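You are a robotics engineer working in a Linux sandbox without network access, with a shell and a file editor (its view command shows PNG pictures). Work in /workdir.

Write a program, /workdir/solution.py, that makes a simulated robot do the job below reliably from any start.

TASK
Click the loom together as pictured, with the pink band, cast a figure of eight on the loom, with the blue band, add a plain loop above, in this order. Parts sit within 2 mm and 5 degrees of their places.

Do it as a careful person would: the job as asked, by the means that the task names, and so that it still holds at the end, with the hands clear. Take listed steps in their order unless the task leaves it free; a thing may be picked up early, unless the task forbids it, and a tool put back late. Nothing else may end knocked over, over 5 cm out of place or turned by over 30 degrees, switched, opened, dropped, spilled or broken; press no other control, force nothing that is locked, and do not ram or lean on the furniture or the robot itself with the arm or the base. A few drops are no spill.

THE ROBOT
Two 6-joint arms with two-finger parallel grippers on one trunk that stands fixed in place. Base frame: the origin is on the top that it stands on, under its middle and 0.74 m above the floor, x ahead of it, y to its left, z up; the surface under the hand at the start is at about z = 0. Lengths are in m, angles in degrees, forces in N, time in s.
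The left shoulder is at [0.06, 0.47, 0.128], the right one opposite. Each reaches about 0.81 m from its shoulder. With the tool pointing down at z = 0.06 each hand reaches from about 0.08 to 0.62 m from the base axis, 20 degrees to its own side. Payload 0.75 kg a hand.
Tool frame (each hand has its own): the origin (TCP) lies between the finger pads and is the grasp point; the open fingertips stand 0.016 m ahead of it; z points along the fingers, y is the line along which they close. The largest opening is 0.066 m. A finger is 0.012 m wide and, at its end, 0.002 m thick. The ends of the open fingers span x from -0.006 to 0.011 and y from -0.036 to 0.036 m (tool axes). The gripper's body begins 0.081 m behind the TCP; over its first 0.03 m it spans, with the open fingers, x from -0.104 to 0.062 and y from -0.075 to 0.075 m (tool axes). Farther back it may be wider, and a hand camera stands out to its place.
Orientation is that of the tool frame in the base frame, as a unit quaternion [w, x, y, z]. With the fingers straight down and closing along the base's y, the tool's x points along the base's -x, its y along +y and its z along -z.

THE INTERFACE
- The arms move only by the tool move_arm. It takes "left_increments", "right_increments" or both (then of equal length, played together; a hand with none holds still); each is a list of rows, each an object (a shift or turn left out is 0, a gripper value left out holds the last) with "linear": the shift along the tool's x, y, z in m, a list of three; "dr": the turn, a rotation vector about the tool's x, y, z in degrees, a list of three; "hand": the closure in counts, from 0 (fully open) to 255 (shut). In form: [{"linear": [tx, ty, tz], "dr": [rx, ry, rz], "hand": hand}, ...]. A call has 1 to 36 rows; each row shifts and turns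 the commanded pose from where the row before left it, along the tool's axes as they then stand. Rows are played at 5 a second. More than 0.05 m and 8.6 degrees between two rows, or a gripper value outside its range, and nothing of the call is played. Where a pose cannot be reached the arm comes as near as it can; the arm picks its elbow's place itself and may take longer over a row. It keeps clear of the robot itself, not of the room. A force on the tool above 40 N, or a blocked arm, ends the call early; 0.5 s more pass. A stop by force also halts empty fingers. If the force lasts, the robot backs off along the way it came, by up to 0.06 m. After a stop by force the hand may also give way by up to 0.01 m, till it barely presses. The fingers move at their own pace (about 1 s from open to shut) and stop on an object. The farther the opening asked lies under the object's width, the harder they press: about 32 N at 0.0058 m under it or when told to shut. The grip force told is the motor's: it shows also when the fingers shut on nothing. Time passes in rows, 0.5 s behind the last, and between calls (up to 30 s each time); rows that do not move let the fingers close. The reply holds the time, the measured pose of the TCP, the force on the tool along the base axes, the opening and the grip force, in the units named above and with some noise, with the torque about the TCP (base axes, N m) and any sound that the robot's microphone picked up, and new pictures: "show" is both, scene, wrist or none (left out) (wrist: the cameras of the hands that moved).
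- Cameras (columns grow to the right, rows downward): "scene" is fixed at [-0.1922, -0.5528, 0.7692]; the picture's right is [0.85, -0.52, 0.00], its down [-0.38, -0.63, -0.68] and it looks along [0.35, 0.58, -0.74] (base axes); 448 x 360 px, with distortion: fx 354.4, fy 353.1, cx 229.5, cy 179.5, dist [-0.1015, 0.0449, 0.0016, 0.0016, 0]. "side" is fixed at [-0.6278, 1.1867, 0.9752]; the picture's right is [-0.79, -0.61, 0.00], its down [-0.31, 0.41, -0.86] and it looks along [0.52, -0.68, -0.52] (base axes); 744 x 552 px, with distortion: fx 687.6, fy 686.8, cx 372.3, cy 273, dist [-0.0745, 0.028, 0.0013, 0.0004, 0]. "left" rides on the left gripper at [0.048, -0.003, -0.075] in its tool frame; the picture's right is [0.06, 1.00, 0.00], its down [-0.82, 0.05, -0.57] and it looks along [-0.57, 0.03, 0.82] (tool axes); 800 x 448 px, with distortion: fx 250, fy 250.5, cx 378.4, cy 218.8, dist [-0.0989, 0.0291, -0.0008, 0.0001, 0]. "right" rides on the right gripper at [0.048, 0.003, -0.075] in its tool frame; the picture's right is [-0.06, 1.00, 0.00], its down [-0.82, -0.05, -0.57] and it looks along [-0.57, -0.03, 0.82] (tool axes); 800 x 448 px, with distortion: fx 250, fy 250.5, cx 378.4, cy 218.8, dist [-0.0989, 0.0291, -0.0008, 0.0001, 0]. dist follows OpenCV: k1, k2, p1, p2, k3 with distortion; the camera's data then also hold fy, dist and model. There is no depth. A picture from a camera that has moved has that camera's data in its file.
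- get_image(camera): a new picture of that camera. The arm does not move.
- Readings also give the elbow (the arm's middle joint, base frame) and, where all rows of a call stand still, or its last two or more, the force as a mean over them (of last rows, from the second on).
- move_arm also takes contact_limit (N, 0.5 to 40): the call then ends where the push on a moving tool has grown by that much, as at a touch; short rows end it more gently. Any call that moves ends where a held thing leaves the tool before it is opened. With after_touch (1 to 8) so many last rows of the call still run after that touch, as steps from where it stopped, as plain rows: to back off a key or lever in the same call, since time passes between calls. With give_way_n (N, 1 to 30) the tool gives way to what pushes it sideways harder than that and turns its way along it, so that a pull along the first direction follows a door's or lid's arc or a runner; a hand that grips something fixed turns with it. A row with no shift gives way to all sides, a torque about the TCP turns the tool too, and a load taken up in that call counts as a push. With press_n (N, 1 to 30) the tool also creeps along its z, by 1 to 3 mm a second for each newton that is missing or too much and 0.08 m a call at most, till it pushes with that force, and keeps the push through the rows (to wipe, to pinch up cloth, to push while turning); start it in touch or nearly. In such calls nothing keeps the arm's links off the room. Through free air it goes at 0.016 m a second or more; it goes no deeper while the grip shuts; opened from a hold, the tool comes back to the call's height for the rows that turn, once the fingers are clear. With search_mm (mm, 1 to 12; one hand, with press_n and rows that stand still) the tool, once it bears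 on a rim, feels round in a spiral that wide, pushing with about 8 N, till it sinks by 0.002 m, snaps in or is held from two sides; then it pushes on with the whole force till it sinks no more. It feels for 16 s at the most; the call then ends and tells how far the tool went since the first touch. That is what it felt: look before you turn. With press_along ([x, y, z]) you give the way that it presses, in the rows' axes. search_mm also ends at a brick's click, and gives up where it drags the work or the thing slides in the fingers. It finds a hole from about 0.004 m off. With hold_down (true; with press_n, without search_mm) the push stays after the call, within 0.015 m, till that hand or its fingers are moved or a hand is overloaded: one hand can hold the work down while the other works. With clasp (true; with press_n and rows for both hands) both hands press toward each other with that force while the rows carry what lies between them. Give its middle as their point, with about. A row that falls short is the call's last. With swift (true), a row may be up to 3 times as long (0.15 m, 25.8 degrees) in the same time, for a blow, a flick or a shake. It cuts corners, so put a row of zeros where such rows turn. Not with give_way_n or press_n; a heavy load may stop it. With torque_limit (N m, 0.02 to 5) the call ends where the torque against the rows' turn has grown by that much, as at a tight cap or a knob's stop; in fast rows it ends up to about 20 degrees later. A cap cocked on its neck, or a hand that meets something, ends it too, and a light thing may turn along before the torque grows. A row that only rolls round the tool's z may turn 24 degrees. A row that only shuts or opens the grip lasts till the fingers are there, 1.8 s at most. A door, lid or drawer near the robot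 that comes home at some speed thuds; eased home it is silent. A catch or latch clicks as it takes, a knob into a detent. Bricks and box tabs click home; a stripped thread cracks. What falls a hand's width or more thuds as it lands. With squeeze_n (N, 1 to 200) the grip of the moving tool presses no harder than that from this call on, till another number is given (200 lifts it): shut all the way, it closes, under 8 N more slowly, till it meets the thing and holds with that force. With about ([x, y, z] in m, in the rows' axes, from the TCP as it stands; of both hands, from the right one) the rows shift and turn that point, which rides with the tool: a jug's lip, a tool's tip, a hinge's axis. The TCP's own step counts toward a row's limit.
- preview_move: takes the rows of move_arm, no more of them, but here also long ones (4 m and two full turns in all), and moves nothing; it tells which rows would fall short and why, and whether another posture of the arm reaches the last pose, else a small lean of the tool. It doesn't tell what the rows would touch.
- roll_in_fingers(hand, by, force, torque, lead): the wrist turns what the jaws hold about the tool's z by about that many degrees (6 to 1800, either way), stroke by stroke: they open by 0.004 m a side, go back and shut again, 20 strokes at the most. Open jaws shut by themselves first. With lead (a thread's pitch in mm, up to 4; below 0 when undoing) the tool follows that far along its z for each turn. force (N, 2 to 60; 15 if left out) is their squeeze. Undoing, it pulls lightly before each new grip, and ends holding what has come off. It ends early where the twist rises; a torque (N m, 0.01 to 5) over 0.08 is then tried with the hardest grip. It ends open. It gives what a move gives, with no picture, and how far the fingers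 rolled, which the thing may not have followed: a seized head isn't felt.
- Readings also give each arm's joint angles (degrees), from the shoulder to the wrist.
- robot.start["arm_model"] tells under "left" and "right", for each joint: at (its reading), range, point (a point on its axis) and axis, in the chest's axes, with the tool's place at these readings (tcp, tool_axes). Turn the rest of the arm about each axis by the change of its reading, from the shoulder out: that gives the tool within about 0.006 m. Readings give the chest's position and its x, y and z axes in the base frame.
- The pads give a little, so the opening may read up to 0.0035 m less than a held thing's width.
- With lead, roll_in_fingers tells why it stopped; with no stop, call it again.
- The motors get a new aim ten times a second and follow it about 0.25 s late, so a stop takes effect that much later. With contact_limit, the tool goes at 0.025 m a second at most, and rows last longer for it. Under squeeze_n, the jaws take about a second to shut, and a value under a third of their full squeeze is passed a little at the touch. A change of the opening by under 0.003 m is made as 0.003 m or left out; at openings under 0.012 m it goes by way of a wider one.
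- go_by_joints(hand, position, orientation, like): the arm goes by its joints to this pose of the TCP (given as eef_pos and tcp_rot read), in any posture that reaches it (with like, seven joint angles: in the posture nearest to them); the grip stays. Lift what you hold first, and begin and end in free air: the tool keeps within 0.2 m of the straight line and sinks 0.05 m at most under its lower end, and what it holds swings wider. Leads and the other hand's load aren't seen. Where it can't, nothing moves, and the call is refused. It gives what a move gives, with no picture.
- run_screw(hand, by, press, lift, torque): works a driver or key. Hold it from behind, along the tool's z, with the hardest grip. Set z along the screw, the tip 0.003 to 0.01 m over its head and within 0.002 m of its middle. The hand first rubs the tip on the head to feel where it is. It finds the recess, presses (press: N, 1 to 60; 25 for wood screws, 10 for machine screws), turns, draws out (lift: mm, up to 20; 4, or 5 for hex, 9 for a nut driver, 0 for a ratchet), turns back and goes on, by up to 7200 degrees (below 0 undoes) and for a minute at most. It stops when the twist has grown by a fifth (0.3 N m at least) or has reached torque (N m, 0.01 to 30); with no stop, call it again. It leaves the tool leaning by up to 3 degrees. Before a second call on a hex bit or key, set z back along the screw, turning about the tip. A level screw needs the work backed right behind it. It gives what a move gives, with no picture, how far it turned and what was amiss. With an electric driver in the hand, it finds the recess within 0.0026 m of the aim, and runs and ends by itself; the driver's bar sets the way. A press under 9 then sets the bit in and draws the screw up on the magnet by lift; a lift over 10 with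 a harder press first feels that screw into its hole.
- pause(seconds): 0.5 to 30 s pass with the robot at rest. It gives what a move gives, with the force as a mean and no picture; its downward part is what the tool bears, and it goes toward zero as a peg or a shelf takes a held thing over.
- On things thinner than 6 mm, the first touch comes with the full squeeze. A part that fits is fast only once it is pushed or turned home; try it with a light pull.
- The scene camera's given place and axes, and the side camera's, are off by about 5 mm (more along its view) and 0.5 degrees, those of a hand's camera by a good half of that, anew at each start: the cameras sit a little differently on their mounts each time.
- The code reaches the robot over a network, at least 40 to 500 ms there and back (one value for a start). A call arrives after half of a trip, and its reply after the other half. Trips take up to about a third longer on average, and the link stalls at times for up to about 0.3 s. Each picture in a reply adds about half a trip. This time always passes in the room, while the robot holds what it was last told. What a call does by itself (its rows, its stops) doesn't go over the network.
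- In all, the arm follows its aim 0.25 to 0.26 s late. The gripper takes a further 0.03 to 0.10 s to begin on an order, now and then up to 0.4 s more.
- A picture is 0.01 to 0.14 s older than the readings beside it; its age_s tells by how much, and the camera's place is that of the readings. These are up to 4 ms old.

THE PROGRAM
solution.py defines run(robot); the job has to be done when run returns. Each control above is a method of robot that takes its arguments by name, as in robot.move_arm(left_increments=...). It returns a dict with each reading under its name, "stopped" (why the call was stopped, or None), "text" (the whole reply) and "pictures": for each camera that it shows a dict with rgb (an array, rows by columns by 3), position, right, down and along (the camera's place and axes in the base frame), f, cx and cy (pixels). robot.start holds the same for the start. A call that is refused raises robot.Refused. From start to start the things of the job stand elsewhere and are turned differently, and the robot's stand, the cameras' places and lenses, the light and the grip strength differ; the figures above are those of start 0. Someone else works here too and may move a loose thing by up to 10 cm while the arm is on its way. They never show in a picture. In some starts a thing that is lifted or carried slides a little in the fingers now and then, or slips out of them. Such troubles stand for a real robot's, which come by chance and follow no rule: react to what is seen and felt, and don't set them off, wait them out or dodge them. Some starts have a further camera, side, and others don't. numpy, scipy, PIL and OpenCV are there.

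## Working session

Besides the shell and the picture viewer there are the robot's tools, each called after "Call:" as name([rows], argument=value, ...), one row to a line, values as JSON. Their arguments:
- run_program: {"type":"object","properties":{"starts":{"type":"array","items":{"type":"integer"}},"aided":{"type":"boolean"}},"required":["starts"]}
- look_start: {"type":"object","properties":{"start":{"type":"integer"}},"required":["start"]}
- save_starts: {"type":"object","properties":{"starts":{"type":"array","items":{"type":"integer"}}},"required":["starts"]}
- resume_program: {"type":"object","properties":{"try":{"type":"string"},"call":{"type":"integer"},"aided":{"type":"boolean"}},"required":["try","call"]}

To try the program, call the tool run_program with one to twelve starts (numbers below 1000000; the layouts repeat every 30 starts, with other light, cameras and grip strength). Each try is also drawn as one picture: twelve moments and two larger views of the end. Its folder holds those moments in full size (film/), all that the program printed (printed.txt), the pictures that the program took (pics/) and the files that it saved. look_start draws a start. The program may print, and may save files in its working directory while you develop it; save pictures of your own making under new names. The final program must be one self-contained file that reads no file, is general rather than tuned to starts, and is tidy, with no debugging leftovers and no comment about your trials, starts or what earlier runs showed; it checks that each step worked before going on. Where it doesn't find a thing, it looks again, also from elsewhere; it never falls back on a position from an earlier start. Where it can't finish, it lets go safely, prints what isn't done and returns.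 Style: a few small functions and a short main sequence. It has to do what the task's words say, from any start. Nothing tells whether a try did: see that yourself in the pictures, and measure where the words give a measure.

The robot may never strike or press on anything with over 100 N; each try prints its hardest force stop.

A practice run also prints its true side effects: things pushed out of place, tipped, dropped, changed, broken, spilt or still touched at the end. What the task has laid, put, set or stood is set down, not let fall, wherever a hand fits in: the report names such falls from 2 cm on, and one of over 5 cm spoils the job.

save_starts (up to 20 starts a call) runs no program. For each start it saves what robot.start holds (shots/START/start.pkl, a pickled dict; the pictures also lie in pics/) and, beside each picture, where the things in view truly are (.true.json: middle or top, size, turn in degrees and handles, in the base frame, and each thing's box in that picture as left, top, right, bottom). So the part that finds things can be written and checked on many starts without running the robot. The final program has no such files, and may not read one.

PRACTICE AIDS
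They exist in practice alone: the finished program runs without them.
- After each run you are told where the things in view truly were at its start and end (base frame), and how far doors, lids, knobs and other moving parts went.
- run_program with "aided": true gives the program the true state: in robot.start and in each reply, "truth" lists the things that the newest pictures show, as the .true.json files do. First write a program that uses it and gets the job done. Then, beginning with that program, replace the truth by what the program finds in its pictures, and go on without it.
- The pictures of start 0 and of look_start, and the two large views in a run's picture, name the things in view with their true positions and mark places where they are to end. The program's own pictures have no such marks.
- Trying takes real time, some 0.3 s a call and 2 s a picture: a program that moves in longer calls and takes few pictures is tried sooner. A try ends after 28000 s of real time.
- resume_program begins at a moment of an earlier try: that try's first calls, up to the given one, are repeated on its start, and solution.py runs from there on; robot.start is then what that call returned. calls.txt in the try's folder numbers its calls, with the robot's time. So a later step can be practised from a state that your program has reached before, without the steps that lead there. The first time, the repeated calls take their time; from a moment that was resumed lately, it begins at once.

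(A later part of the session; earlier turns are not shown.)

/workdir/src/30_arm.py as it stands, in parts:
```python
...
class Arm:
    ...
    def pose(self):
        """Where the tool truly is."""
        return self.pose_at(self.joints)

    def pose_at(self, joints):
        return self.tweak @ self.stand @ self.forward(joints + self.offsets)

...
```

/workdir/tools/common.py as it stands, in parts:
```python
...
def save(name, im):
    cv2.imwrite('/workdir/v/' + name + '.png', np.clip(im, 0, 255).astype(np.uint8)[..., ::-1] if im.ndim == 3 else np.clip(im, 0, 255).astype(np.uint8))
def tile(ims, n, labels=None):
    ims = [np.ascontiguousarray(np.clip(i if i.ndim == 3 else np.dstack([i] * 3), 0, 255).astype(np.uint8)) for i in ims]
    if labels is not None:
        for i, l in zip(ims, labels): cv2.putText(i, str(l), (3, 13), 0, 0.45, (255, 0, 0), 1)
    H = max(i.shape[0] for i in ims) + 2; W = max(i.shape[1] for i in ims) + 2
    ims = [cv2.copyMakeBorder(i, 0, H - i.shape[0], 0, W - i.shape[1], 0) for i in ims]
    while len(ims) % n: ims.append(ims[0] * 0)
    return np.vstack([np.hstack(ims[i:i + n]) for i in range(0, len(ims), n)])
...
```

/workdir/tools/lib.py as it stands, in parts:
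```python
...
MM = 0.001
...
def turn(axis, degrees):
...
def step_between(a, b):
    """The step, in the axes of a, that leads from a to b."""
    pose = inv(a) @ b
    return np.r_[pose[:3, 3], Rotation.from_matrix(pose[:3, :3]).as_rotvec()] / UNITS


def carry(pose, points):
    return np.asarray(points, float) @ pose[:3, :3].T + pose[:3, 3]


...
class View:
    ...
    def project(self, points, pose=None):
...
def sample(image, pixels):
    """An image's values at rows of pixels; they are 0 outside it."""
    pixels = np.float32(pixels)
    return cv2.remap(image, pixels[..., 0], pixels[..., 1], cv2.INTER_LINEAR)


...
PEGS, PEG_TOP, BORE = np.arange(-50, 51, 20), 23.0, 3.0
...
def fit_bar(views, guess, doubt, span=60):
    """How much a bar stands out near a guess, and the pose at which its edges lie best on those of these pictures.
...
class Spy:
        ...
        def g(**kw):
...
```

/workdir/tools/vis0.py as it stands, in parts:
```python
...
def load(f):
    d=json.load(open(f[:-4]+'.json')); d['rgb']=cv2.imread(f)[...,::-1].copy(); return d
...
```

View /workdir/v/a.png

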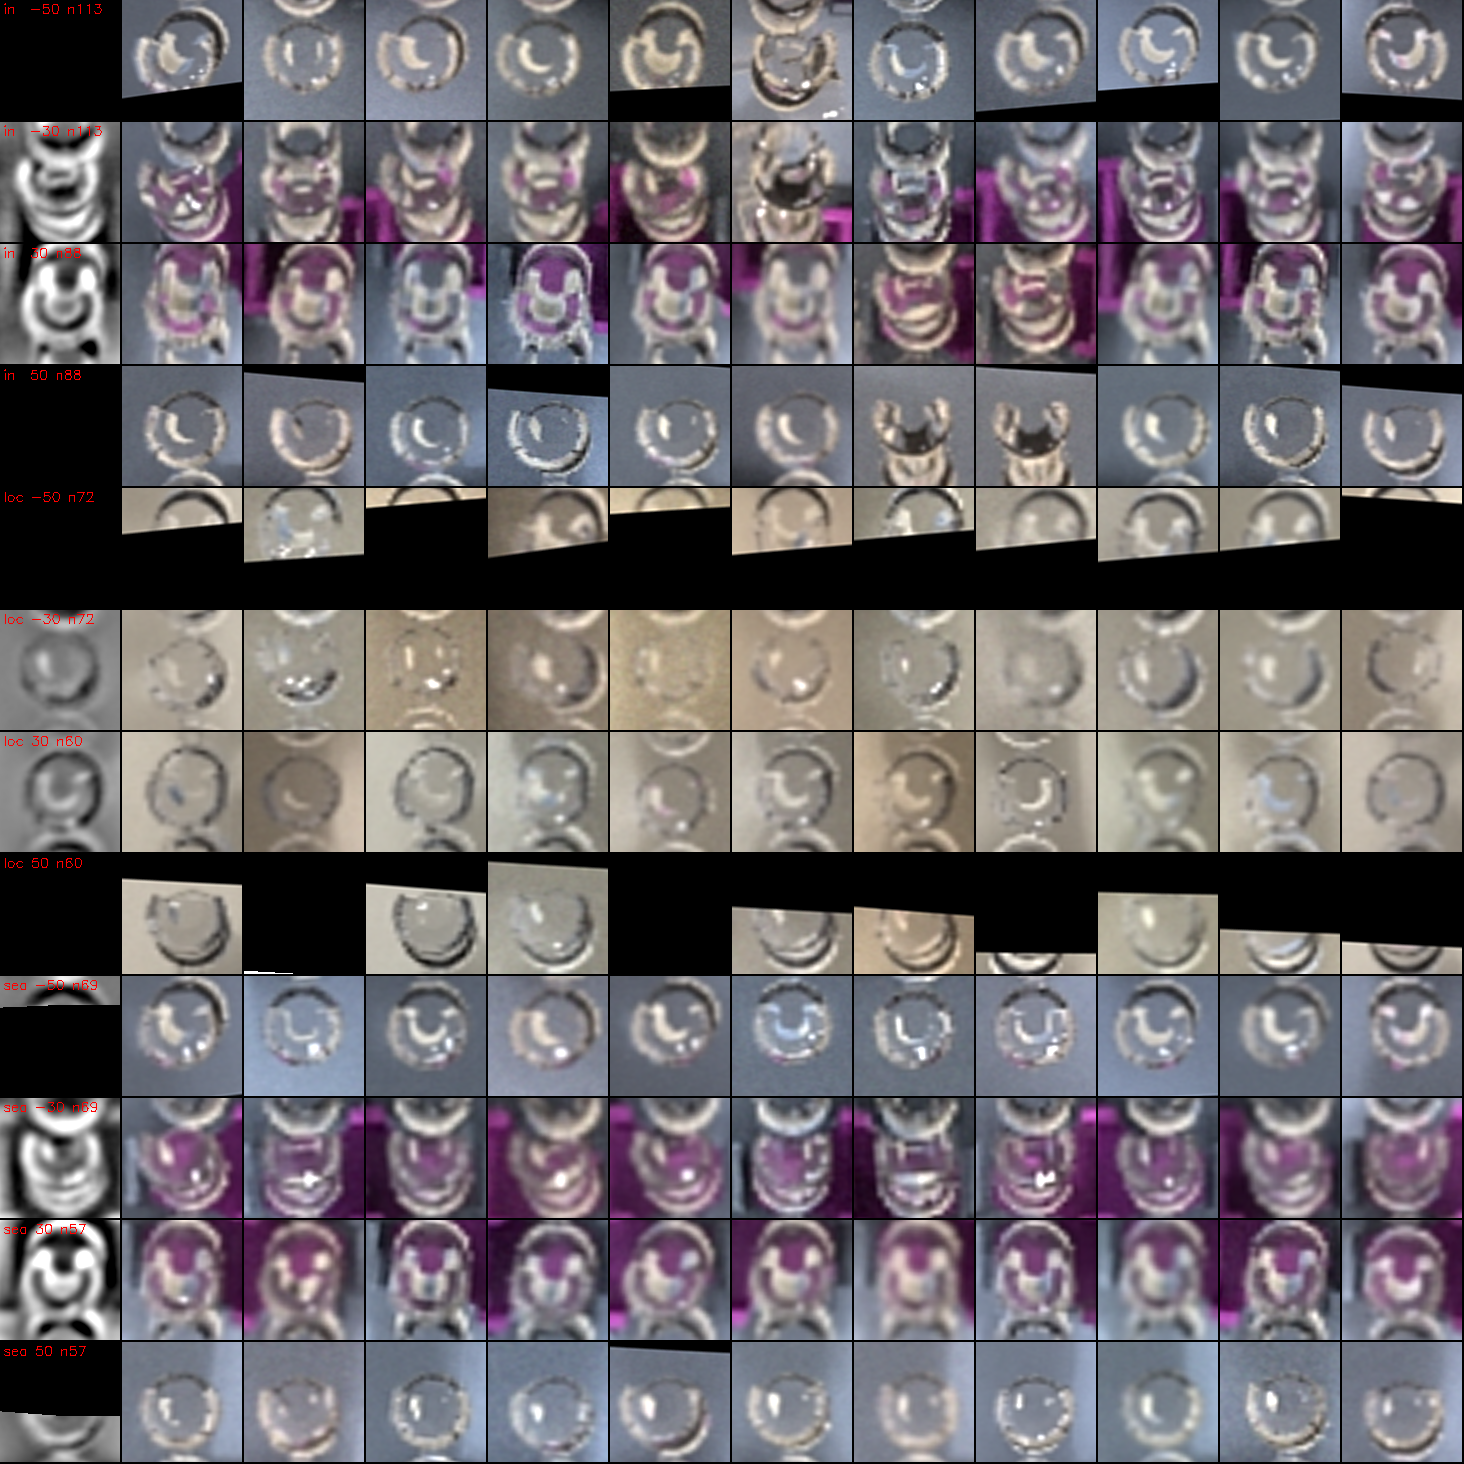

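```bash
cd /workdir; cat > tools/dirtest.py <<'E'
from common import *
D=pickle.load(open('v/dir.pkl','rb'))
rows=[]
for r,k,v,p in D:
    if k=='locate': continue
    eye=inv(p)[:3]@v.pose[:,3]/MM
    tilt=np.degrees(np.arccos(-v.arm.pose_at(v.joints)[2,2]))
    if tilt>15: continue
    # also the fit that a program would get which believes the other direction
    c,q=fit_bar([v],p@turn('z',180),[2,0.7,0.6,0.5,1,1.5],0); q=q@turn('z',180)
    side=int(np.sign(eye[0])); ims=[]
    for pp in (p,q):
        X,Y=np.meshgrid(np.arange(-6,6.01,.25),np.arange(-6,6.01,.25),indexing='ij')
        px=v.project(carry(pp,np.stack([X+50*side,Y,X*0+PEG_TOP],-1)*MM))
        ims.append(np.dstack([sample(v.rgb,px),sample(v.free,px)]))
    for kk in ('grain','free','sparkle'): v.__dict__.pop(kk,0)
    rows.append((r,v.name,k,side,eye,ims,step_between(p,q)))
pickle.dump(rows,open('v/dir2.pkl','wb'))
E
timeout 570 python tools/dirtest.py; cat > tools/dirtest2.py <<'E'
from common import *
R=pickle.load(open('v/dir2.pkl','rb'))
print(len(R), np.mean([r[6] for r in R],0), np.std([r[6] for r in R],0))
X,Y=np.meshgrid(np.arange(-6,6.01,.25),np.arange(-6,6.01,.25),indexing='ij'); RR=np.hypot(X,Y); A=np.degrees(np.arctan2(Y,X))
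ims=[];lab=[]
for k in ('in han','seated'):
  for s in (-1,1):
    G=[r[5][0] for r in R if r[2]==k and r[3]==s]
    w=np.sum([g[...,3]>.99 for g in G],0)+1e-9
    for f in (lambda g:np.log(g[...,:3].mean(-1)+8), lambda g:2*np.log((g[...,0]+4)/(g[...,2]+4))):
        m=np.sum([(f(g)-np.median(f(g)[g[...,3]>.99]))*(g[...,3]>.99) for g in G],0)/w
        ims.append(cv2.resize(128+300*m[::-1],None,fx=4,fy=4)); lab.append('%s %d'%(k,s))
save('a',tile(ims,4,lab))
def score(g,f,r0,r1,ang):
    F=f(g); ok=g[...,3]>.99
    a=(RR>r0)&(RR<r1)&(abs(A)>180-ang); b=(RR>r0)&(RR<r1)&(abs(A)<ang)
    if ok[a].mean()<.6 or ok[b].mean()<.6: return np.nan
    return F[a&ok].mean()-F[b&ok].mean()
for nm,f in (('grey',lambda g:np.log(g[...,:3].mean(-1)+8)),('red',lambda g:np.log(g[...,0]+8)),('warm',lambda g:2*np.log((g[...,0]+4)/(g[...,2]+4)))):
  for r0,r1,ang in ((2.4,3.4,30),(2.4,3.4,45),(2.0,3.6,35),(2.7,3.5,40),(0,3.4,40)):
    o=[]
    for k in ('in han','seated'):
      for s in (-1,1):
        S=np.array([[score(g,f,r0,r1,ang) for g in r[5]] for r in R if r[2]==k and r[3]==s])
        o.append('%d/%d %.2f %.2f %.2f'%(np.isnan(S[:,0]).sum(),len(S),np.nanmin(S),np.nanpercentile(S,5),np.nanmedian(S)))
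    print(nm,r0,r1,ang,' | '.join(o))
E
python tools/dirtest2.py
```

```text
327 [ 0.08  0.   -0.39  0.04  0.36  0.05] [0.29 0.16 0.31 0.23 0.58 0.32]
grey 2.4 3.4 30 29/113 -0.51 -0.16 0.09 | 6/88 -0.81 -0.06 0.23 | 1/69 -0.19 -0.15 0.05 | 0/57 0.11 0.14 0.24
grey 2.4 3.4 45 26/113 -0.43 -0.11 0.08 | 6/88 -0.69 -0.05 0.25 | 0/69 -0.21 -0.17 0.01 | 0/57 0.10 0.14 0.24
grey 2.0 3.6 35 29/113 -0.43 -0.11 0.10 | 6/88 -0.75 -0.09 0.26 | 0/69 -0.18 -0.14 0.05 | 0/57 0.15 0.17 0.24
grey 2.7 3.5 40 29/113 -0.57 -0.18 0.11 | 6/88 -0.70 -0.04 0.29 | 1/69 -0.29 -0.23 -0.00 | 0/57 0.12 0.16 0.24
grey 0 3.4 40 16/113 -0.31 -0.16 0.10 | 5/88 -0.53 -0.10 0.18 | 0/69 -0.20 -0.12 0.08 | 0/57 0.10 0.11 0.17
red 2.4 3.4 30 29/113 -0.43 -0.17 0.14 | 6/88 -0.72 -0.00 0.27 | 1/69 -0.19 -0.15 0.09 | 0/57 0.13 0.17 0.26
red 2.4 3.4 45 26/113 -0.39 -0.11 0.12 | 6/88 -0.61 -0.00 0.28 | 0/69 -0.22 -0.18 0.04 | 0/57 0.13 0.18 0.27
red 2.0 3.6 35 29/113 -0.38 -0.11 0.13 | 6/88 -0.66 -0.03 0.29 | 0/69 -0.20 -0.14 0.08 | 0/57 0.18 0.21 0.27
red 2.7 3.5 40 29/113 -0.52 -0.17 0.16 | 6/88 -0.61 0.01 0.34 | 1/69 -0.31 -0.24 0.03 | 0/57 0.17 0.20 0.27
red 0 3.4 40 16/113 -0.29 -0.15 0.13 | 5/88 -0.47 -0.06 0.20 | 0/69 -0.22 -0.12 0.11 | 0/57 0.11 0.13 0.18
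warm 2.4 3.4 30 29/113 -0.12 0.06 0.18 | 6/88 0.01 0.03 0.15 | 1/69 -0.14 -0.02 0.13 | 0/57 0.00 0.02 0.08
warm 2.4 3.4 45 26/113 -0.04 0.04 0.15 | 6/88 0.02 0.03 0.15 | 0/69 -0.16 -0.04 0.09 | 0/57 0.02 0.03 0.09
warm 2.0 3.6 35 29/113 -0.08 0.04 0.14 | 6/88 0.05 0.08 0.16 | 0/69 -0.15 -0.02 0.10 | 0/57 0.03 0.06 0.10
warm 2.7 3.5 40 29/113 -0.13 0.01 0.19 | 6/88 0.02 0.08 0.20 | 1/69 -0.23 -0.11 0.10 | 0/57 0.02 0.07 0.14
warm 0 3.4 40 16/113 -0.08 -0.01 0.13 | 5/88 -0.00 0.02 0.09 | 0/69 -0.15 -0.03 0.10 | 0/57 -0.01 0.01 0.05
```

View /workdir/v/a.png

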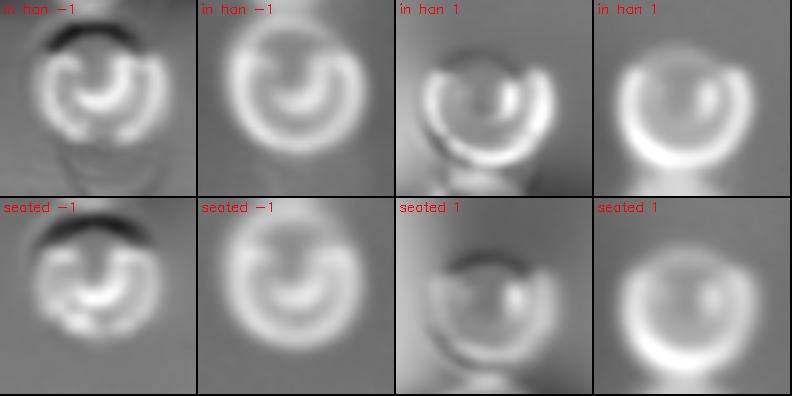

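```bash
cd /workdir; cat > tools/dirtest3.py <<'E'
from common import *
R=pickle.load(open('v/dir2.pkl','rb'))
X,Y=np.meshgrid(np.arange(-6,6.01,.25),np.arange(-6,6.01,.25),indexing='ij')
def ncc(F,ok,T,M):
    m=ok&M
    if m.sum()<0.6*M.sum(): return np.nan
    a=F[m]-F[m].mean(); b=T[m]-T[m].mean()
    return a@b/(norm(a)*norm(b)+1e-9)
def tmpl(cx,cy,way,r,gap,inner,w):
    x=(X-cx)*way; y=Y-cy; rr=np.hypot(x,y); a=abs(np.degrees(np.arctan2(y,x)))
    T=np.exp(-((rr-r)/w)**2)*np.clip((a-gap)/15+.5,0,1)+inner*np.exp(-((rr-1.1)/w)**2)*np.clip((a-70)/15+.5,0,1)
    return T, rr<r+1.0
grey=lambda g:np.log(g[...,:3].mean(-1)+8); warm=lambda g:np.log((g[...,0]+4)/(g[...,2]+4)); red=lambda g:np.log(g[...,0]+8)
both=lambda g:red(g)+2*warm(g)
for nm,f in (('red',red),('warm',warm),('both',both)):
  for r,gap,inner,w in ((3.2,55,0.7,.6),(3.2,55,0,.6),(3.2,65,1,.6),(3.0,45,0.7,.8)):
    TT={way:[tmpl(cx,cy,way,r,gap,inner,w) for cx in (-.5,0,.5) for cy in (-.4,0,.4)] for way in (1,-1)}
    o=[]
    for k in ('in han','seated'):
      for s in (-1,1):
        S=[]
        for q in R:
            if q[2]==k and q[3]==s:
                for g in q[5]:
                    F=f(g); ok=g[...,3]>.99
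                    a,b=[np.array([ncc(F,ok,*t) for t in TT[way]]) for way in (1,-1)]
                    S.append(a.max()-b.max())
        S=np.array(S)
        o.append('%d/%d %5.2f %5.2f %5.2f'%(np.isnan(S).sum(),len(S),np.nanmin(S),np.nanpercentile(S,5),np.nanmedian(S)))
    print(nm,r,gap,inner,w,' | '.join(o),flush=True)
E
python tools/dirtest3.py
```

```text
red 3.2 55 0.7 0.6 13/226 -0.31 -0.11  0.27 | 6/176 -0.40  0.17  0.59 | 0/138 -0.49 -0.28  0.23 | 0/114  0.38  0.53  0.67
red 3.2 55 0 0.6 13/226 -0.26 -0.08  0.20 | 6/176 -0.30  0.16  0.56 | 0/138 -0.38 -0.26  0.15 | 0/114  0.34  0.51  0.61
red 3.2 65 1 0.6 13/226 -0.37 -0.13  0.26 | 6/176 -0.38  0.24  0.59 | 0/138 -0.53 -0.34  0.21 | 0/114  0.41  0.51  0.70
red 3.0 45 0.7 0.8 13/226 -0.35 -0.22  0.29 | 6/176 -0.66  0.03  0.58 | 0/138 -0.46 -0.22  0.32 | 0/114  0.38  0.50  0.65
warm 3.2 55 0.7 0.6 13/226 -0.04  0.09  0.27 | 6/176  0.05  0.32  0.55 | 0/138 -0.45 -0.09  0.18 | 0/114  0.36  0.39  0.56
warm 3.2 55 0 0.6 13/226  0.01  0.06  0.20 | 6/176  0.10  0.31  0.53 | 0/138 -0.30 -0.05  0.13 | 0/114  0.31  0.39  0.55
warm 3.2 65 1 0.6 13/226 -0.10  0.08  0.26 | 6/176  0.04  0.34  0.55 | 0/138 -0.52 -0.13  0.15 | 0/114  0.32  0.40  0.58
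warm 3.0 45 0.7 0.8 13/226 -0.11  0.04  0.29 | 6/176 -0.04  0.31  0.53 | 0/138 -0.49 -0.08  0.25 | 0/114  0.28  0.37  0.51
both 3.2 55 0.7 0.6 13/226 -0.20 -0.04  0.30 | 6/176  0.04  0.34  0.62 | 0/138 -0.48 -0.18  0.24 | 0/114  0.46  0.53  0.70
both 3.2 55 0 0.6 13/226 -0.17 -0.02  0.22 | 6/176  0.10  0.35  0.58 | 0/138 -0.37 -0.16  0.15 | 0/114  0.42  0.52  0.68
both 3.2 65 1 0.6 13/226 -0.25 -0.04  0.29 | 6/176  0.09  0.40  0.61 | 0/138 -0.52 -0.24  0.22 | 0/114  0.44  0.55  0.71
both 3.0 45 0.7 0.8 13/226 -0.19 -0.06  0.33 | 6/176 -0.14  0.24  0.60 | 0/138 -0.49 -0.17  0.33 | 0/114  0.43  0.55  0.66
```

```bash
cd /workdir && ls && wc -l src/* && cat src/10_geometry* src/20_view* src/25_parts*
```

```text
dev
pics
runs
shots
solution.py
src
src_bak1
src_bak2
src_bak3
src_bak4
src_bak5
src_bak6
src_bak7
src_bak8
src_bak9
start0
tools
v
   75 src/10_geometry.py
  178 src/20_view.py
  178 src/25_parts.py
  292 src/30_arm.py
  312 src/40_scene.py
  246 src/45_search.py
  336 src/50_handling.py
  221 src/60_bands.py
   30 src/70_main.py
 1868 total
"""Click a band loom together and cast two bands on it.

The arms first calibrate themselves on the loom board.  After that every part is
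found with a hand camera, measured again in the fingers, and checked once it is set.
Poses are 4x4 matrices in the base frame; lengths are metres and angles degrees.
"""
from collections import namedtuple
from contextlib import suppress
from functools import cached_property, lru_cache
from itertools import islice, product

import cv2
import numpy as np
from numpy.linalg import inv, norm
from scipy import ndimage
from scipy.optimize import least_squares
from scipy.spatial.transform import Rotation

MM = 0.001
UNITS = np.array([MM] * 3 + [np.pi / 180] * 3)


class Trouble(Exception):
    """A step did not work."""


# ---------------------------------------------------------------- geometry

def shift(x=0.0, y=0.0, z=0.0):
    pose = np.eye(4)
    pose[:3, 3] = x, y, z
    return pose


def turn(axis, degrees):
    i, j = {'x': (1, 2), 'y': (2, 0), 'z': (0, 1)}[axis]
    pose = np.eye(4)
    pose[i, i] = pose[j, j] = np.cos(np.radians(degrees))
    pose[j, i] = np.sin(np.radians(degrees))
    pose[i, j] = -pose[j, i]
    return pose


def nudge(step):
    """The pose of a step of three shifts (mm) and a rotation vector (degrees)."""
    step = np.asarray(step, float) * UNITS
    pose = shift(*step[:3])
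    pose[:3, :3] = cv2.Rodrigues(step[3:])[0]
    return pose


def step_between(a, b):
    """The step, in the axes of a, that leads from a to b."""
    pose = inv(a) @ b
    return np.r_[pose[:3, 3], Rotation.from_matrix(pose[:3, :3]).as_rotvec()] / UNITS


def carry(pose, points):
    return np.asarray(points, float) @ pose[:3, :3].T + pose[:3, 3]


def flat(x, y, yaw, z=0.0):
    return shift(x, y, z) @ turn('z', yaw)


def yaw_of(pose):
    return np.degrees(np.arctan2(pose[1, 0], pose[0, 0]))


def wrap(degrees):
    return (degrees + 180) % 360 - 180


DOWN = turn('y', 180)


# ---------------------------------------------------------------- pictures

# Silhouette edges of one finger near its tip: two ends and the outward side (tool axes, mm).
FINGER_EDGES = np.array([[[9.0, 1.5, 16.0], [14.34, 12.34, -10.0], [1, 1, 0]],
                         [[-1.44, -0.03, 16.0], [-16.0, 4.02, -24.0], [0, -1, 0]]]) * MM


class View:
    """A hand camera's picture and where it was taken from."""

    def __init__(self, arm, picture):
        self.arm, self.joints, self.width = arm, arm.joints.copy(), arm.width
        self.picture = picture['rgb']
        self.matrix = np.array([[picture['f'], 0, picture['cx']],
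                                [0, picture.get('fy', picture['f']), picture['cy']], [0, 0, 1]])
        self.dist = np.array(picture.get('dist', np.zeros(5)), float)
        self.pose = arm.pose @ arm.mount

    @property
    def rgb(self):
        return np.float32(self.picture)

    def project(self, points, pose=None):
        local = carry(inv(self.pose if pose is None else pose), points)
        depth = np.maximum(local[..., 2], 1e-3)
        x, y = np.clip(local[..., 0] / depth, -3, 3), np.clip(local[..., 1] / depth, -3, 3)
        k1, k2, p1, p2, k3 = self.dist
        r = x * x + y * y
        gain = 1 + r * (k1 + r * (k2 + r * k3))
        bent = np.stack([x * gain + 2 * p1 * x * y + p2 * (r + 2 * x * x),
                         y * gain + p1 * (r + 2 * y * y) + 2 * p2 * x * y], -1)
        return bent * self.matrix[[0, 1], [0, 1]] + self.matrix[:2, 2]

    def on_plane(self, pixels, height):
        """Where the rays through these pixels meet a level plane."""
        rays = cv2.undistortPointsIter(np.array(pixels, float).reshape(-1, 1, 2), self.matrix, self.dist,
                                       None, None, (cv2.TERM_CRITERIA_COUNT, 30, 0)).reshape(-1, 2)
        rays = np.c_[rays, np.ones(len(rays))] @ self.pose[:3, :3].T
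        return self.pose[:3, 3] + rays * (height - self.pose[2, 3]) / np.minimum(rays[:, 2:], -1e-3)

    def tints(self, rgb=None):
        """How much bluer and how much more magenta than the table each pixel is."""
        red, green, blue = np.moveaxis(np.log((self.rgb if rgb is None else rgb) + 4), -1, 0)
        return blue - red - self.arm.table_tint[0], (red + blue) / 2 - green - self.arm.table_tint[1]

    @cached_property
    def free(self):
        """The pixels that the hand's own fingers do not cover."""
        rows, columns = self.picture.shape[:2]
        hidden = np.zeros((rows, columns), np.uint8)
        (tip, outer, _), (heel, inner, _) = FINGER_EDGES
        for side in (-1, 1):
            points = (np.array([inner, heel, tip * [0.8, 0, 1.05], outer]) + [0, self.width / 2, 0]) * [1, side, 1]
            a, b, c, d = self.project(points, self.arm.mount)
            border = columns * (side > 0)
            outline = [a + (a - b) * 3, a, b, c, d, [border, d[1] - 15], [border, 2 * rows]]
            cv2.fillPoly(hidden, [np.int32(outline)], 1)
        return np.float32(1 - cv2.dilate(hidden, np.ones((7, 7), np.uint8)))

    @cached_property
    def grain(self):
        """Each pixel's edge as a vector at twice the angle of its normal, longer (up to 1) the clearer it is."""
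        down, right = np.gradient(cv2.GaussianBlur(np.log(self.rgb.mean(-1) + 8), (0, 0), 0.65))
        power = down ** 2 + right ** 2
        gain = cv2.erode(self.free, np.ones((3, 3))) / (power + 6 * np.median(power) + 1e-9)
        return np.float32(np.dstack([right ** 2 - down ** 2, 2 * right * down]) * gain[..., None])

    @cached_property
    def sparkle(self):
        """Fine detail, which gives a clear bar away on the plain table."""
        grey = cv2.GaussianBlur(self.rgb.mean(-1), (0, 0), 0.7)
        plain = np.float32(cv2.medianBlur(np.uint8(grey), 7))
        detail = abs(grey - plain)
        return cv2.GaussianBlur(np.clip(20 * (detail - 2 * np.median(detail) - 0.5) / (plain + 20), 0, 1), (0, 0), 1)


def sample(image, pixels):
    """An image's values at rows of pixels; they are 0 outside it."""
    pixels = np.float32(pixels)
    return cv2.remap(image, pixels[..., 0], pixels[..., 1], cv2.INTER_LINEAR)


def find_edges(view, pose, points, tangents, outward, reach, judge):
    """Search across projected model edges for the step that judge(colours) describes.

    judge gives a level that is high inside, and which samples may be inside and outside.
    """
    pixels = view.project(points, pose)
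    along = view.project(points + 1e-4 * tangents, pose) - pixels
    normals = along[:, ::-1] * [1, -1] / (norm(along, axis=1, keepdims=True) + 1e-12)
    normals *= np.sign(((view.project(points + 1e-4 * outward, pose) - pixels) * normals).sum(1))[:, None]
    steps = np.arange(-reach - 3, reach + 3.1, 0.5)
    level, inside, outside = judge(sample(view.rgb, pixels[:, None] + steps[:, None] * normals[:, None]))
    drop = (level[:, 4:-8] - level[:, 8:-4]) * (inside[:, :-12] & outside[:, 12:])
    best, rows = drop.argmax(1), np.arange(len(points))
    ramp = level[rows[:, None], best[:, None] + np.arange(13)]
    share = np.clip((ramp - ramp[:, -1:]) / (ramp[:, :1] - ramp[:, -1:] + 1e-9), 0, 1)
    found = pixels + normals * (steps[best] + 0.5 * (share.sum(1) - 0.5))[:, None]
    good = (drop[rows, best] > 0.08) & (found > 6).all(1) & (found < np.array(view.picture.shape[1::-1]) - 6).all(1)
    return points[good], found[good], normals[good]


def fit_camera(view, start, hinge, doubt, reaches, outline, judge):
    """The camera pose that lays outline(pose) on the picture's edges, its information and the edges' count.

    The fit steps from start about the frame hinge, by about as much as doubt allows.
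    """
    def posed(step):
        return hinge @ nudge(step) @ inv(hinge) @ start

    step, information, count = np.zeros(6), np.zeros((6, 6)), 0
    prior = np.diag(1 / np.asarray(doubt, float) ** 2)
    for reach in reaches:
        points, tangents, outward = outline(posed(step))
        if len(points):
            points, found, normals = find_edges(view, posed(step), points, tangents, outward, reach, judge)
        if len(points) < 10:
            return start, np.zeros((6, 6)), 0
        for _ in range(3):
            miss = [((view.project(points, posed(step + change)) - found) * normals).sum(1)
                    for change in np.r_[np.zeros((1, 6)), np.eye(6) * 0.01]]
            slope = (np.array(miss[1:]) - miss[0]) / 0.01
            weight = 1 / ((reach / 4) ** 2 + miss[0] ** 2)
            information = slope * weight @ slope.T
            step = step - np.linalg.solve(information + prior, slope * weight @ miss[0] + prior @ step)
        count = int((abs(miss[0]) < 1).sum())
    view.last = points, found, miss[0]  #DBG
    return posed(step), information, count


def fit_fingers(view, start):
    """The camera's pose in the tool frame, from the outline of the fingers."""
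    points, tangents, outward = [], [], []
    for a, b, out in FINGER_EDGES:
        for mirror in ([1, 1, 1], [1, -1, 1]):
            for t in np.linspace(0.08, 1, 20):
                points.append((a + t * (b - a) + [0, view.width / 2, 0]) * mirror)
                tangents.append((b - a) / norm(b - a) * mirror)
                outward.append(out / MM * mirror)

    def judge(colours):
        light = colours.mean(-1)
        return -light / 200, light < 85, light > 95

    model = np.array(points), np.array(tangents), np.array(outward)
    return fit_camera(view, start, start, [3, 3, 5, 0.5, 0.5, 0.5], (30, 15, 8, 4, 2, 2), lambda _: model, judge)


BOARD_HALF = np.array([0.0421, 0.1402])
BOARD_TOP, BOARD_ROUNDING = 0.01, 0.0027


def fit_board(view, start, doubt, reaches):
    """The camera's pose in the board's frame, from the board's outline."""
    def outline(pose):
        points, tangents, outward = [], [], []
        for axis, (across, along) in enumerate((np.eye(3)[:2], np.eye(3)[1::-1])):
            spots = np.arange(4 * MM - BOARD_HALF[1 - axis], BOARD_HALF[1 - axis] - 3 * MM, 2 * MM)
            spots = spots[abs(spots) > 15 * MM * axis]
            for side in (-1, 1):
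                slant = np.arctan2(BOARD_HALF[axis] - side * pose[axis, 3], pose[2, 3] - BOARD_TOP)
                inset, drop = BOARD_ROUNDING * (1 - np.array([np.cos(slant), np.sin(slant)]))
                inset, height = (inset, BOARD_TOP - drop) if slant > 0 else (0.7 * MM, 0.5 * MM)
                edge = side * across * (BOARD_HALF[axis] - inset) + [0, 0, height]
                points += list(edge + spots[:, None] * along)
                tangents += [along] * len(spots)
                outward += [side * across] * len(spots)
        return np.array(points), np.array(tangents), np.array(outward)

    def judge(colours):
        blue, magenta = view.tints(colours)
        light = colours.mean(-1)
        plain = abs(magenta) < 0.2
        return blue, (blue > 0.28) & plain & (light > 30), (blue < 0.14) & plain & (light > 50)

    return fit_camera(view, start, start, doubt, reaches, outline, judge)



# ---------------------------------------------------------------- the parts as they look

def mirrored(corners):
    """Corners (mm) and their mirror images in x and y."""
    return np.concatenate([np.array(corners, float) * [x, y, 1] for x in (-1, 1) for y in (-1, 1)]) * MM


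def circle(x, radius, z, count=12):
    angles = np.linspace(0, 2 * np.pi, count, endpoint=False)
    return np.c_[x + radius * np.cos(angles), radius * np.sin(angles), np.full(count, z)] * MM


# A cross piece as convex solids: tabs, floor, box, side walls and studs.
STUD = 16.2
CROSS_SLABS = [([(21.35, 2.7), (18.6, 4.5)], 0.7), ([(14.2, 4.5), (10.6, 7)], 0.7), ([(8.3, 7)], 8.85)]
CROSS_SOLIDS = ([mirrored([(x, y, z) for x, y in corners for z in (0, top)]) for corners, top in CROSS_SLABS]
                + [mirrored([(10.6, 0.7, 0), (10.6, 0.7, 8.85)]) + [0, y * MM, 0] for y in (-6.3, 6.3)]
                + [np.r_[circle(x, 2.9, 0.7), circle(x, 2.9, 4.9), circle(x, 1.55, 7.4)] for x in (-STUD, STUD)])


def silhouette(view, pose, solids):
    """Points on the visible outline of a union of convex solids, with tangents and outward sides."""
    outlines = [solid[cv2.convexHull(np.float32(view.project(solid, pose)), returnPoints=False)[:, 0]]
                for solid in solids]
    hulls = [np.float32(view.project(corners, pose)) for corners in outlines]
    rows = []
    for corners, own in zip(outlines, hulls):
        for a, b in zip(corners, np.roll(corners, -1, 0)):
            count = int(norm(b - a) / (0.7 * MM)) + 1
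            points = a + (np.arange(count)[:, None] + 0.5) / count * (b - a)
            rows += [(point, (b - a) / norm(b - a), (point - corners.mean(0)) / MM)
                     for point, pixel in zip(points, view.project(points, pose))
                     if all(cv2.pointPolygonTest(hull, pixel, True) < 0.05 for hull in hulls if hull is not own)]
    rows = np.array(rows)
    return rows[sample(view.free, view.project(rows[:, 0], pose)[None])[0] > 0.99].transpose(1, 0, 2)


def purple(colours):
    """How purple colours are: about 0.4 to 1 on a cross piece and 0 beside it."""
    red, green, blue = np.moveaxis(colours, -1, 0)
    return (np.minimum(red, blue) - green) / (colours.max(-1) + 10)


def fit_cross(view, guess, doubt, reaches=(16, 8, 4, 2, 2)):
    """A cross piece's pose from its outline, or None."""
    def judge(colours):
        red, green, blue = np.moveaxis(colours, -1, 0)
        return ((red + blue) / 2 - green) / 60, purple(colours) > 0.2, purple(colours) < 0.12

    camera, _, count = fit_camera(view, inv(guess) @ view.pose, np.eye(4), doubt, reaches,
                                  lambda pose: silhouette(view, pose, CROSS_SOLIDS), judge)
    view.count = count  #DBG
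    return view.pose @ inv(camera) if count > 40 else None


def painted(view, pose, solids):
    """The pixels that convex solids cover."""
    mask = np.zeros(view.picture.shape[:2], np.uint8)
    for solid in solids:
        cv2.fillConvexPoly(mask, cv2.convexHull(np.int32(view.project(carry(pose, solid)).round())), 1)
    return mask > 0


def purple_patches(view, known):
    """Labels of the purple patches in a picture, and -1 round the cross pieces at these known poses."""
    colour = purple(cv2.blur(view.rgb, (3, 3)))
    mask = ndimage.binary_closing(ndimage.binary_propagation(colour > 0.25, mask=colour > 0.1), np.ones((3, 3)))
    taken = painted(view, np.eye(4), [carry(pose, mirrored([(24, 10, -2), (24, 10, 12)]))
                                      for pose in known if carry(inv(view.pose), pose[:3, 3])[2] > 0.04])
    return np.where(taken, -1, ndimage.label(ndimage.binary_fill_holes(mask & ~taken))[0])


def spot_crosses(view, patches, height):
    """Level frames in the middles of the cross pieces that a picture shows whole, were they at this height."""
    inside = ndimage.binary_erosion(view.free, iterations=2)
    places = []
    for rows, columns in ndimage.value_indices(np.maximum(patches, 0), ignore_value=0).values():
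        if 40 < len(rows) < 12000 and inside[rows, columns].all():
            spots = view.on_plane(np.c_[columns, rows], height)[:, :2]
            spread, axes = np.linalg.eigh(np.cov(spots.T))
            if 8 * MM < np.sqrt(spread[1]) < 15 * MM and 2 * MM < np.sqrt(abs(spread[0])) < 8 * MM:
                places.append(flat(*spots.mean(0), np.degrees(np.arctan2(axes[1, 1], axes[0, 1])), height))
    return places


# A peg bar as upright cylinders (mm): place along it, radius, bottom and top.
PEGS, PEG_TOP, BORE = np.arange(-50, 51, 20), 23.0, 3.0
BAR_CYLINDERS = np.array([(x, 4.4, 1.5 * (abs(x) == 30), 8.5) for x in range(-50, 51, 10)]
                         + [(x, *size) for x in PEGS for size in ((2.6, 8.5, 21), (3.3, 21, PEG_TOP))])
ON_ITS_SIDE = shift(0, 11.5 * MM, 4.5 * MM) @ turn('x', 92)


def bar_edges(eye):
    """Points and tangents of the edges that a bar shows to an eye in its frame; those seen through it are left out."""
    rows = []
    for x, radius, bottom, top in BAR_CYLINDERS:
        rims = [(radius, bottom), (radius, top)] + [(BORE, bottom), (BORE, top)] * (x not in PEGS)
        rows += [(point, np.cross([0, 0, 1], point - [x * MM, 0, 0]))
                 for size, z in rims for point in circle(x, size, z, 24) if z < 20 or point[0] / MM < x + 1]
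        across = np.cross([0, 0, 1], eye - [x * MM, 0, 0])
        rows += [(np.array([x, 0, z]) * MM + side * radius * MM * across / norm(across), [0, 0, MM])
                 for side in (-1, 1) for z in np.arange(bottom + 0.5, top)]
    points, tangents = np.transpose(rows, (1, 0, 2))
    toward = (eye - points) / norm(eye - points, axis=1)[:, None]
    rays = points[:, None] / MM + np.arange(0.5, 30)[:, None] * toward[:, None]
    seen = np.ones(len(points), bool)
    for x, radius, bottom, top in BAR_CYLINDERS:
        off = np.hypot(rays[..., 0] - x, rays[..., 1])
        in_wall = (off < radius - 0.1) & (off > (BORE + 0.1) * (x not in PEGS))
        seen &= ~(in_wall & (rays[..., 2] > bottom) & (rays[..., 2] < top)).any(1)
    return np.array([points[seen], tangents[seen]])


def edge_match(view, pose, edges, steps, blur=0.9):
    """How well the picture's grain runs along a model's edges (0 to 1), for each of these steps from its pose."""
    points, tangents = edges[:, ::int(blur / 0.5)]
    along = view.project(carry(pose, points + 0.05 * tangents)) - view.project(carry(pose, points))
    right, down = (along / norm(along, axis=1, keepdims=True)).T
    steps = np.asarray(steps) * UNITS
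    moved = points @ Rotation.from_rotvec(steps[:, 3:]).as_matrix().transpose(0, 2, 1) + steps[:, None, :3]
    grain = np.dstack([cv2.GaussianBlur(view.grain, (0, 0), blur), view.free])
    found = sample(grain, view.project(moved, inv(pose) @ view.pose))
    match = found[..., 0] * (down ** 2 - right ** 2) - found[..., 1] * 2 * right * down
    return match.sum(1) / np.maximum(found[..., 2].sum(1), 0.4 * len(points))


def peg_contrast(view, pose):
    """How much more fine detail a picture shows on a bar's pegs than between them (up to 1)."""
    stems = np.array([[[x + aside, 0, z] for aside in (-2, 0, 2) for z in np.linspace(13, PEG_TOP, 9)] for x in PEGS])
    pixels = [view.project(carry(pose, (stems + [off, 0, 0]) * MM)) for off in (0, -10, 10)]
    seen = np.min([sample(view.free, places).mean(1) for places in pixels], 0)
    on, before, behind = (sample(view.sparkle, places).mean(1) @ seen for places in pixels)
    between = (before + behind) / 2
    return (on - between) / (on + between + 0.1 * max(seen.sum(), 2))


def fit_bar(views, guess, doubt, span=60):
    """How much a bar stands out near a guess, and the pose at which its edges lie best on those of these pictures.

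    As its barrels look alike, it is also tried shifted along itself by up to span mm.
    """
    def match(pose, steps, blur=0.9):
        return np.mean([edge_match(view, pose, own, steps, blur) for view, own in zip(views, edges)], 0)

    edges = [bar_edges(inv(guess)[:3] @ view.pose[:, 3]) for view in views]
    random, doubt = np.random.default_rng(0), np.asarray(doubt, float)
    steps = random.normal(size=(3000, 6)) * doubt
    for blur, spread in ((1.6, 0.8), (1.2, 0.4), (0.9, 0.2), (0.9, 0.1), (0.9, 0)):
        best = steps[np.argsort(0.002 * ((steps / doubt) ** 2).sum(1) - match(guess, steps, blur))[:20]]
        scatter = np.minimum(spread * np.r_[1, 1, 1, 5, 1, 1], doubt / 2)
        steps = np.r_[best, np.repeat(best, 12, 0) + random.normal(size=(240, 6)) * scatter]
    pose = guess @ nudge(best[0])
    shifts = np.arange(-span, span + 1, 10)
    here, *beside = (match(pose, np.outer(shifts + off, np.eye(6)[0])) for off in (0, -5, 5))
    pegs = 0.22 * np.mean([[peg_contrast(view, pose @ shift(along * MM)) for along in shifts] for view in views], 0)
    best = np.argmax(here + pegs)
    return (here - np.mean(beside, 0) + pegs)[best], pose @ shift(shifts[best] * MM)


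def spot_combs(detail, known, step):
    """Scores, cells and yaws of comb shapes in a map of fine detail; known marks the cells that count."""
    ticks = np.arange(-0.066, 0.0661, step) / MM
    cells = np.stack(np.meshgrid(ticks, ticks, [0.0], indexing='ij'), -1)[:, :, 0]
    best, yaws = np.zeros(detail.shape), np.zeros(detail.shape)
    for yaw in range(0, 360, 4):
        along, across, _ = np.moveaxis(carry(turn('z', -yaw), cells), -1, 0)
        barrels = (abs(along) < 54.5) & (abs(across - 7) < 4.5)
        pegs = (abs(along) < 54.5) & (abs(along % 20 - 10) < 3.3) & (abs(across + 5) < 7)
        around = (abs(along) < 63) & (abs(across) < 18) & ~ndimage.binary_dilation(barrels | pegs)
        barrels, pegs, around = (cv2.filter2D(np.float32(detail * known), -1, np.float32(mask / mask.sum()))
                                 for mask in (barrels, pegs, around))
        score = np.sqrt(np.maximum(barrels - around, 0) * np.maximum(pegs - around, 0))
        yaws[score > best] = yaw
        best = np.maximum(best, score)
    peaks = np.argwhere((best == ndimage.maximum_filter(best, int(0.03 / step))) & (best > 0.02))
    return sorted(((best[i, j], (i, j), yaws[i, j]) for i, j in peaks), reverse=True)
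```

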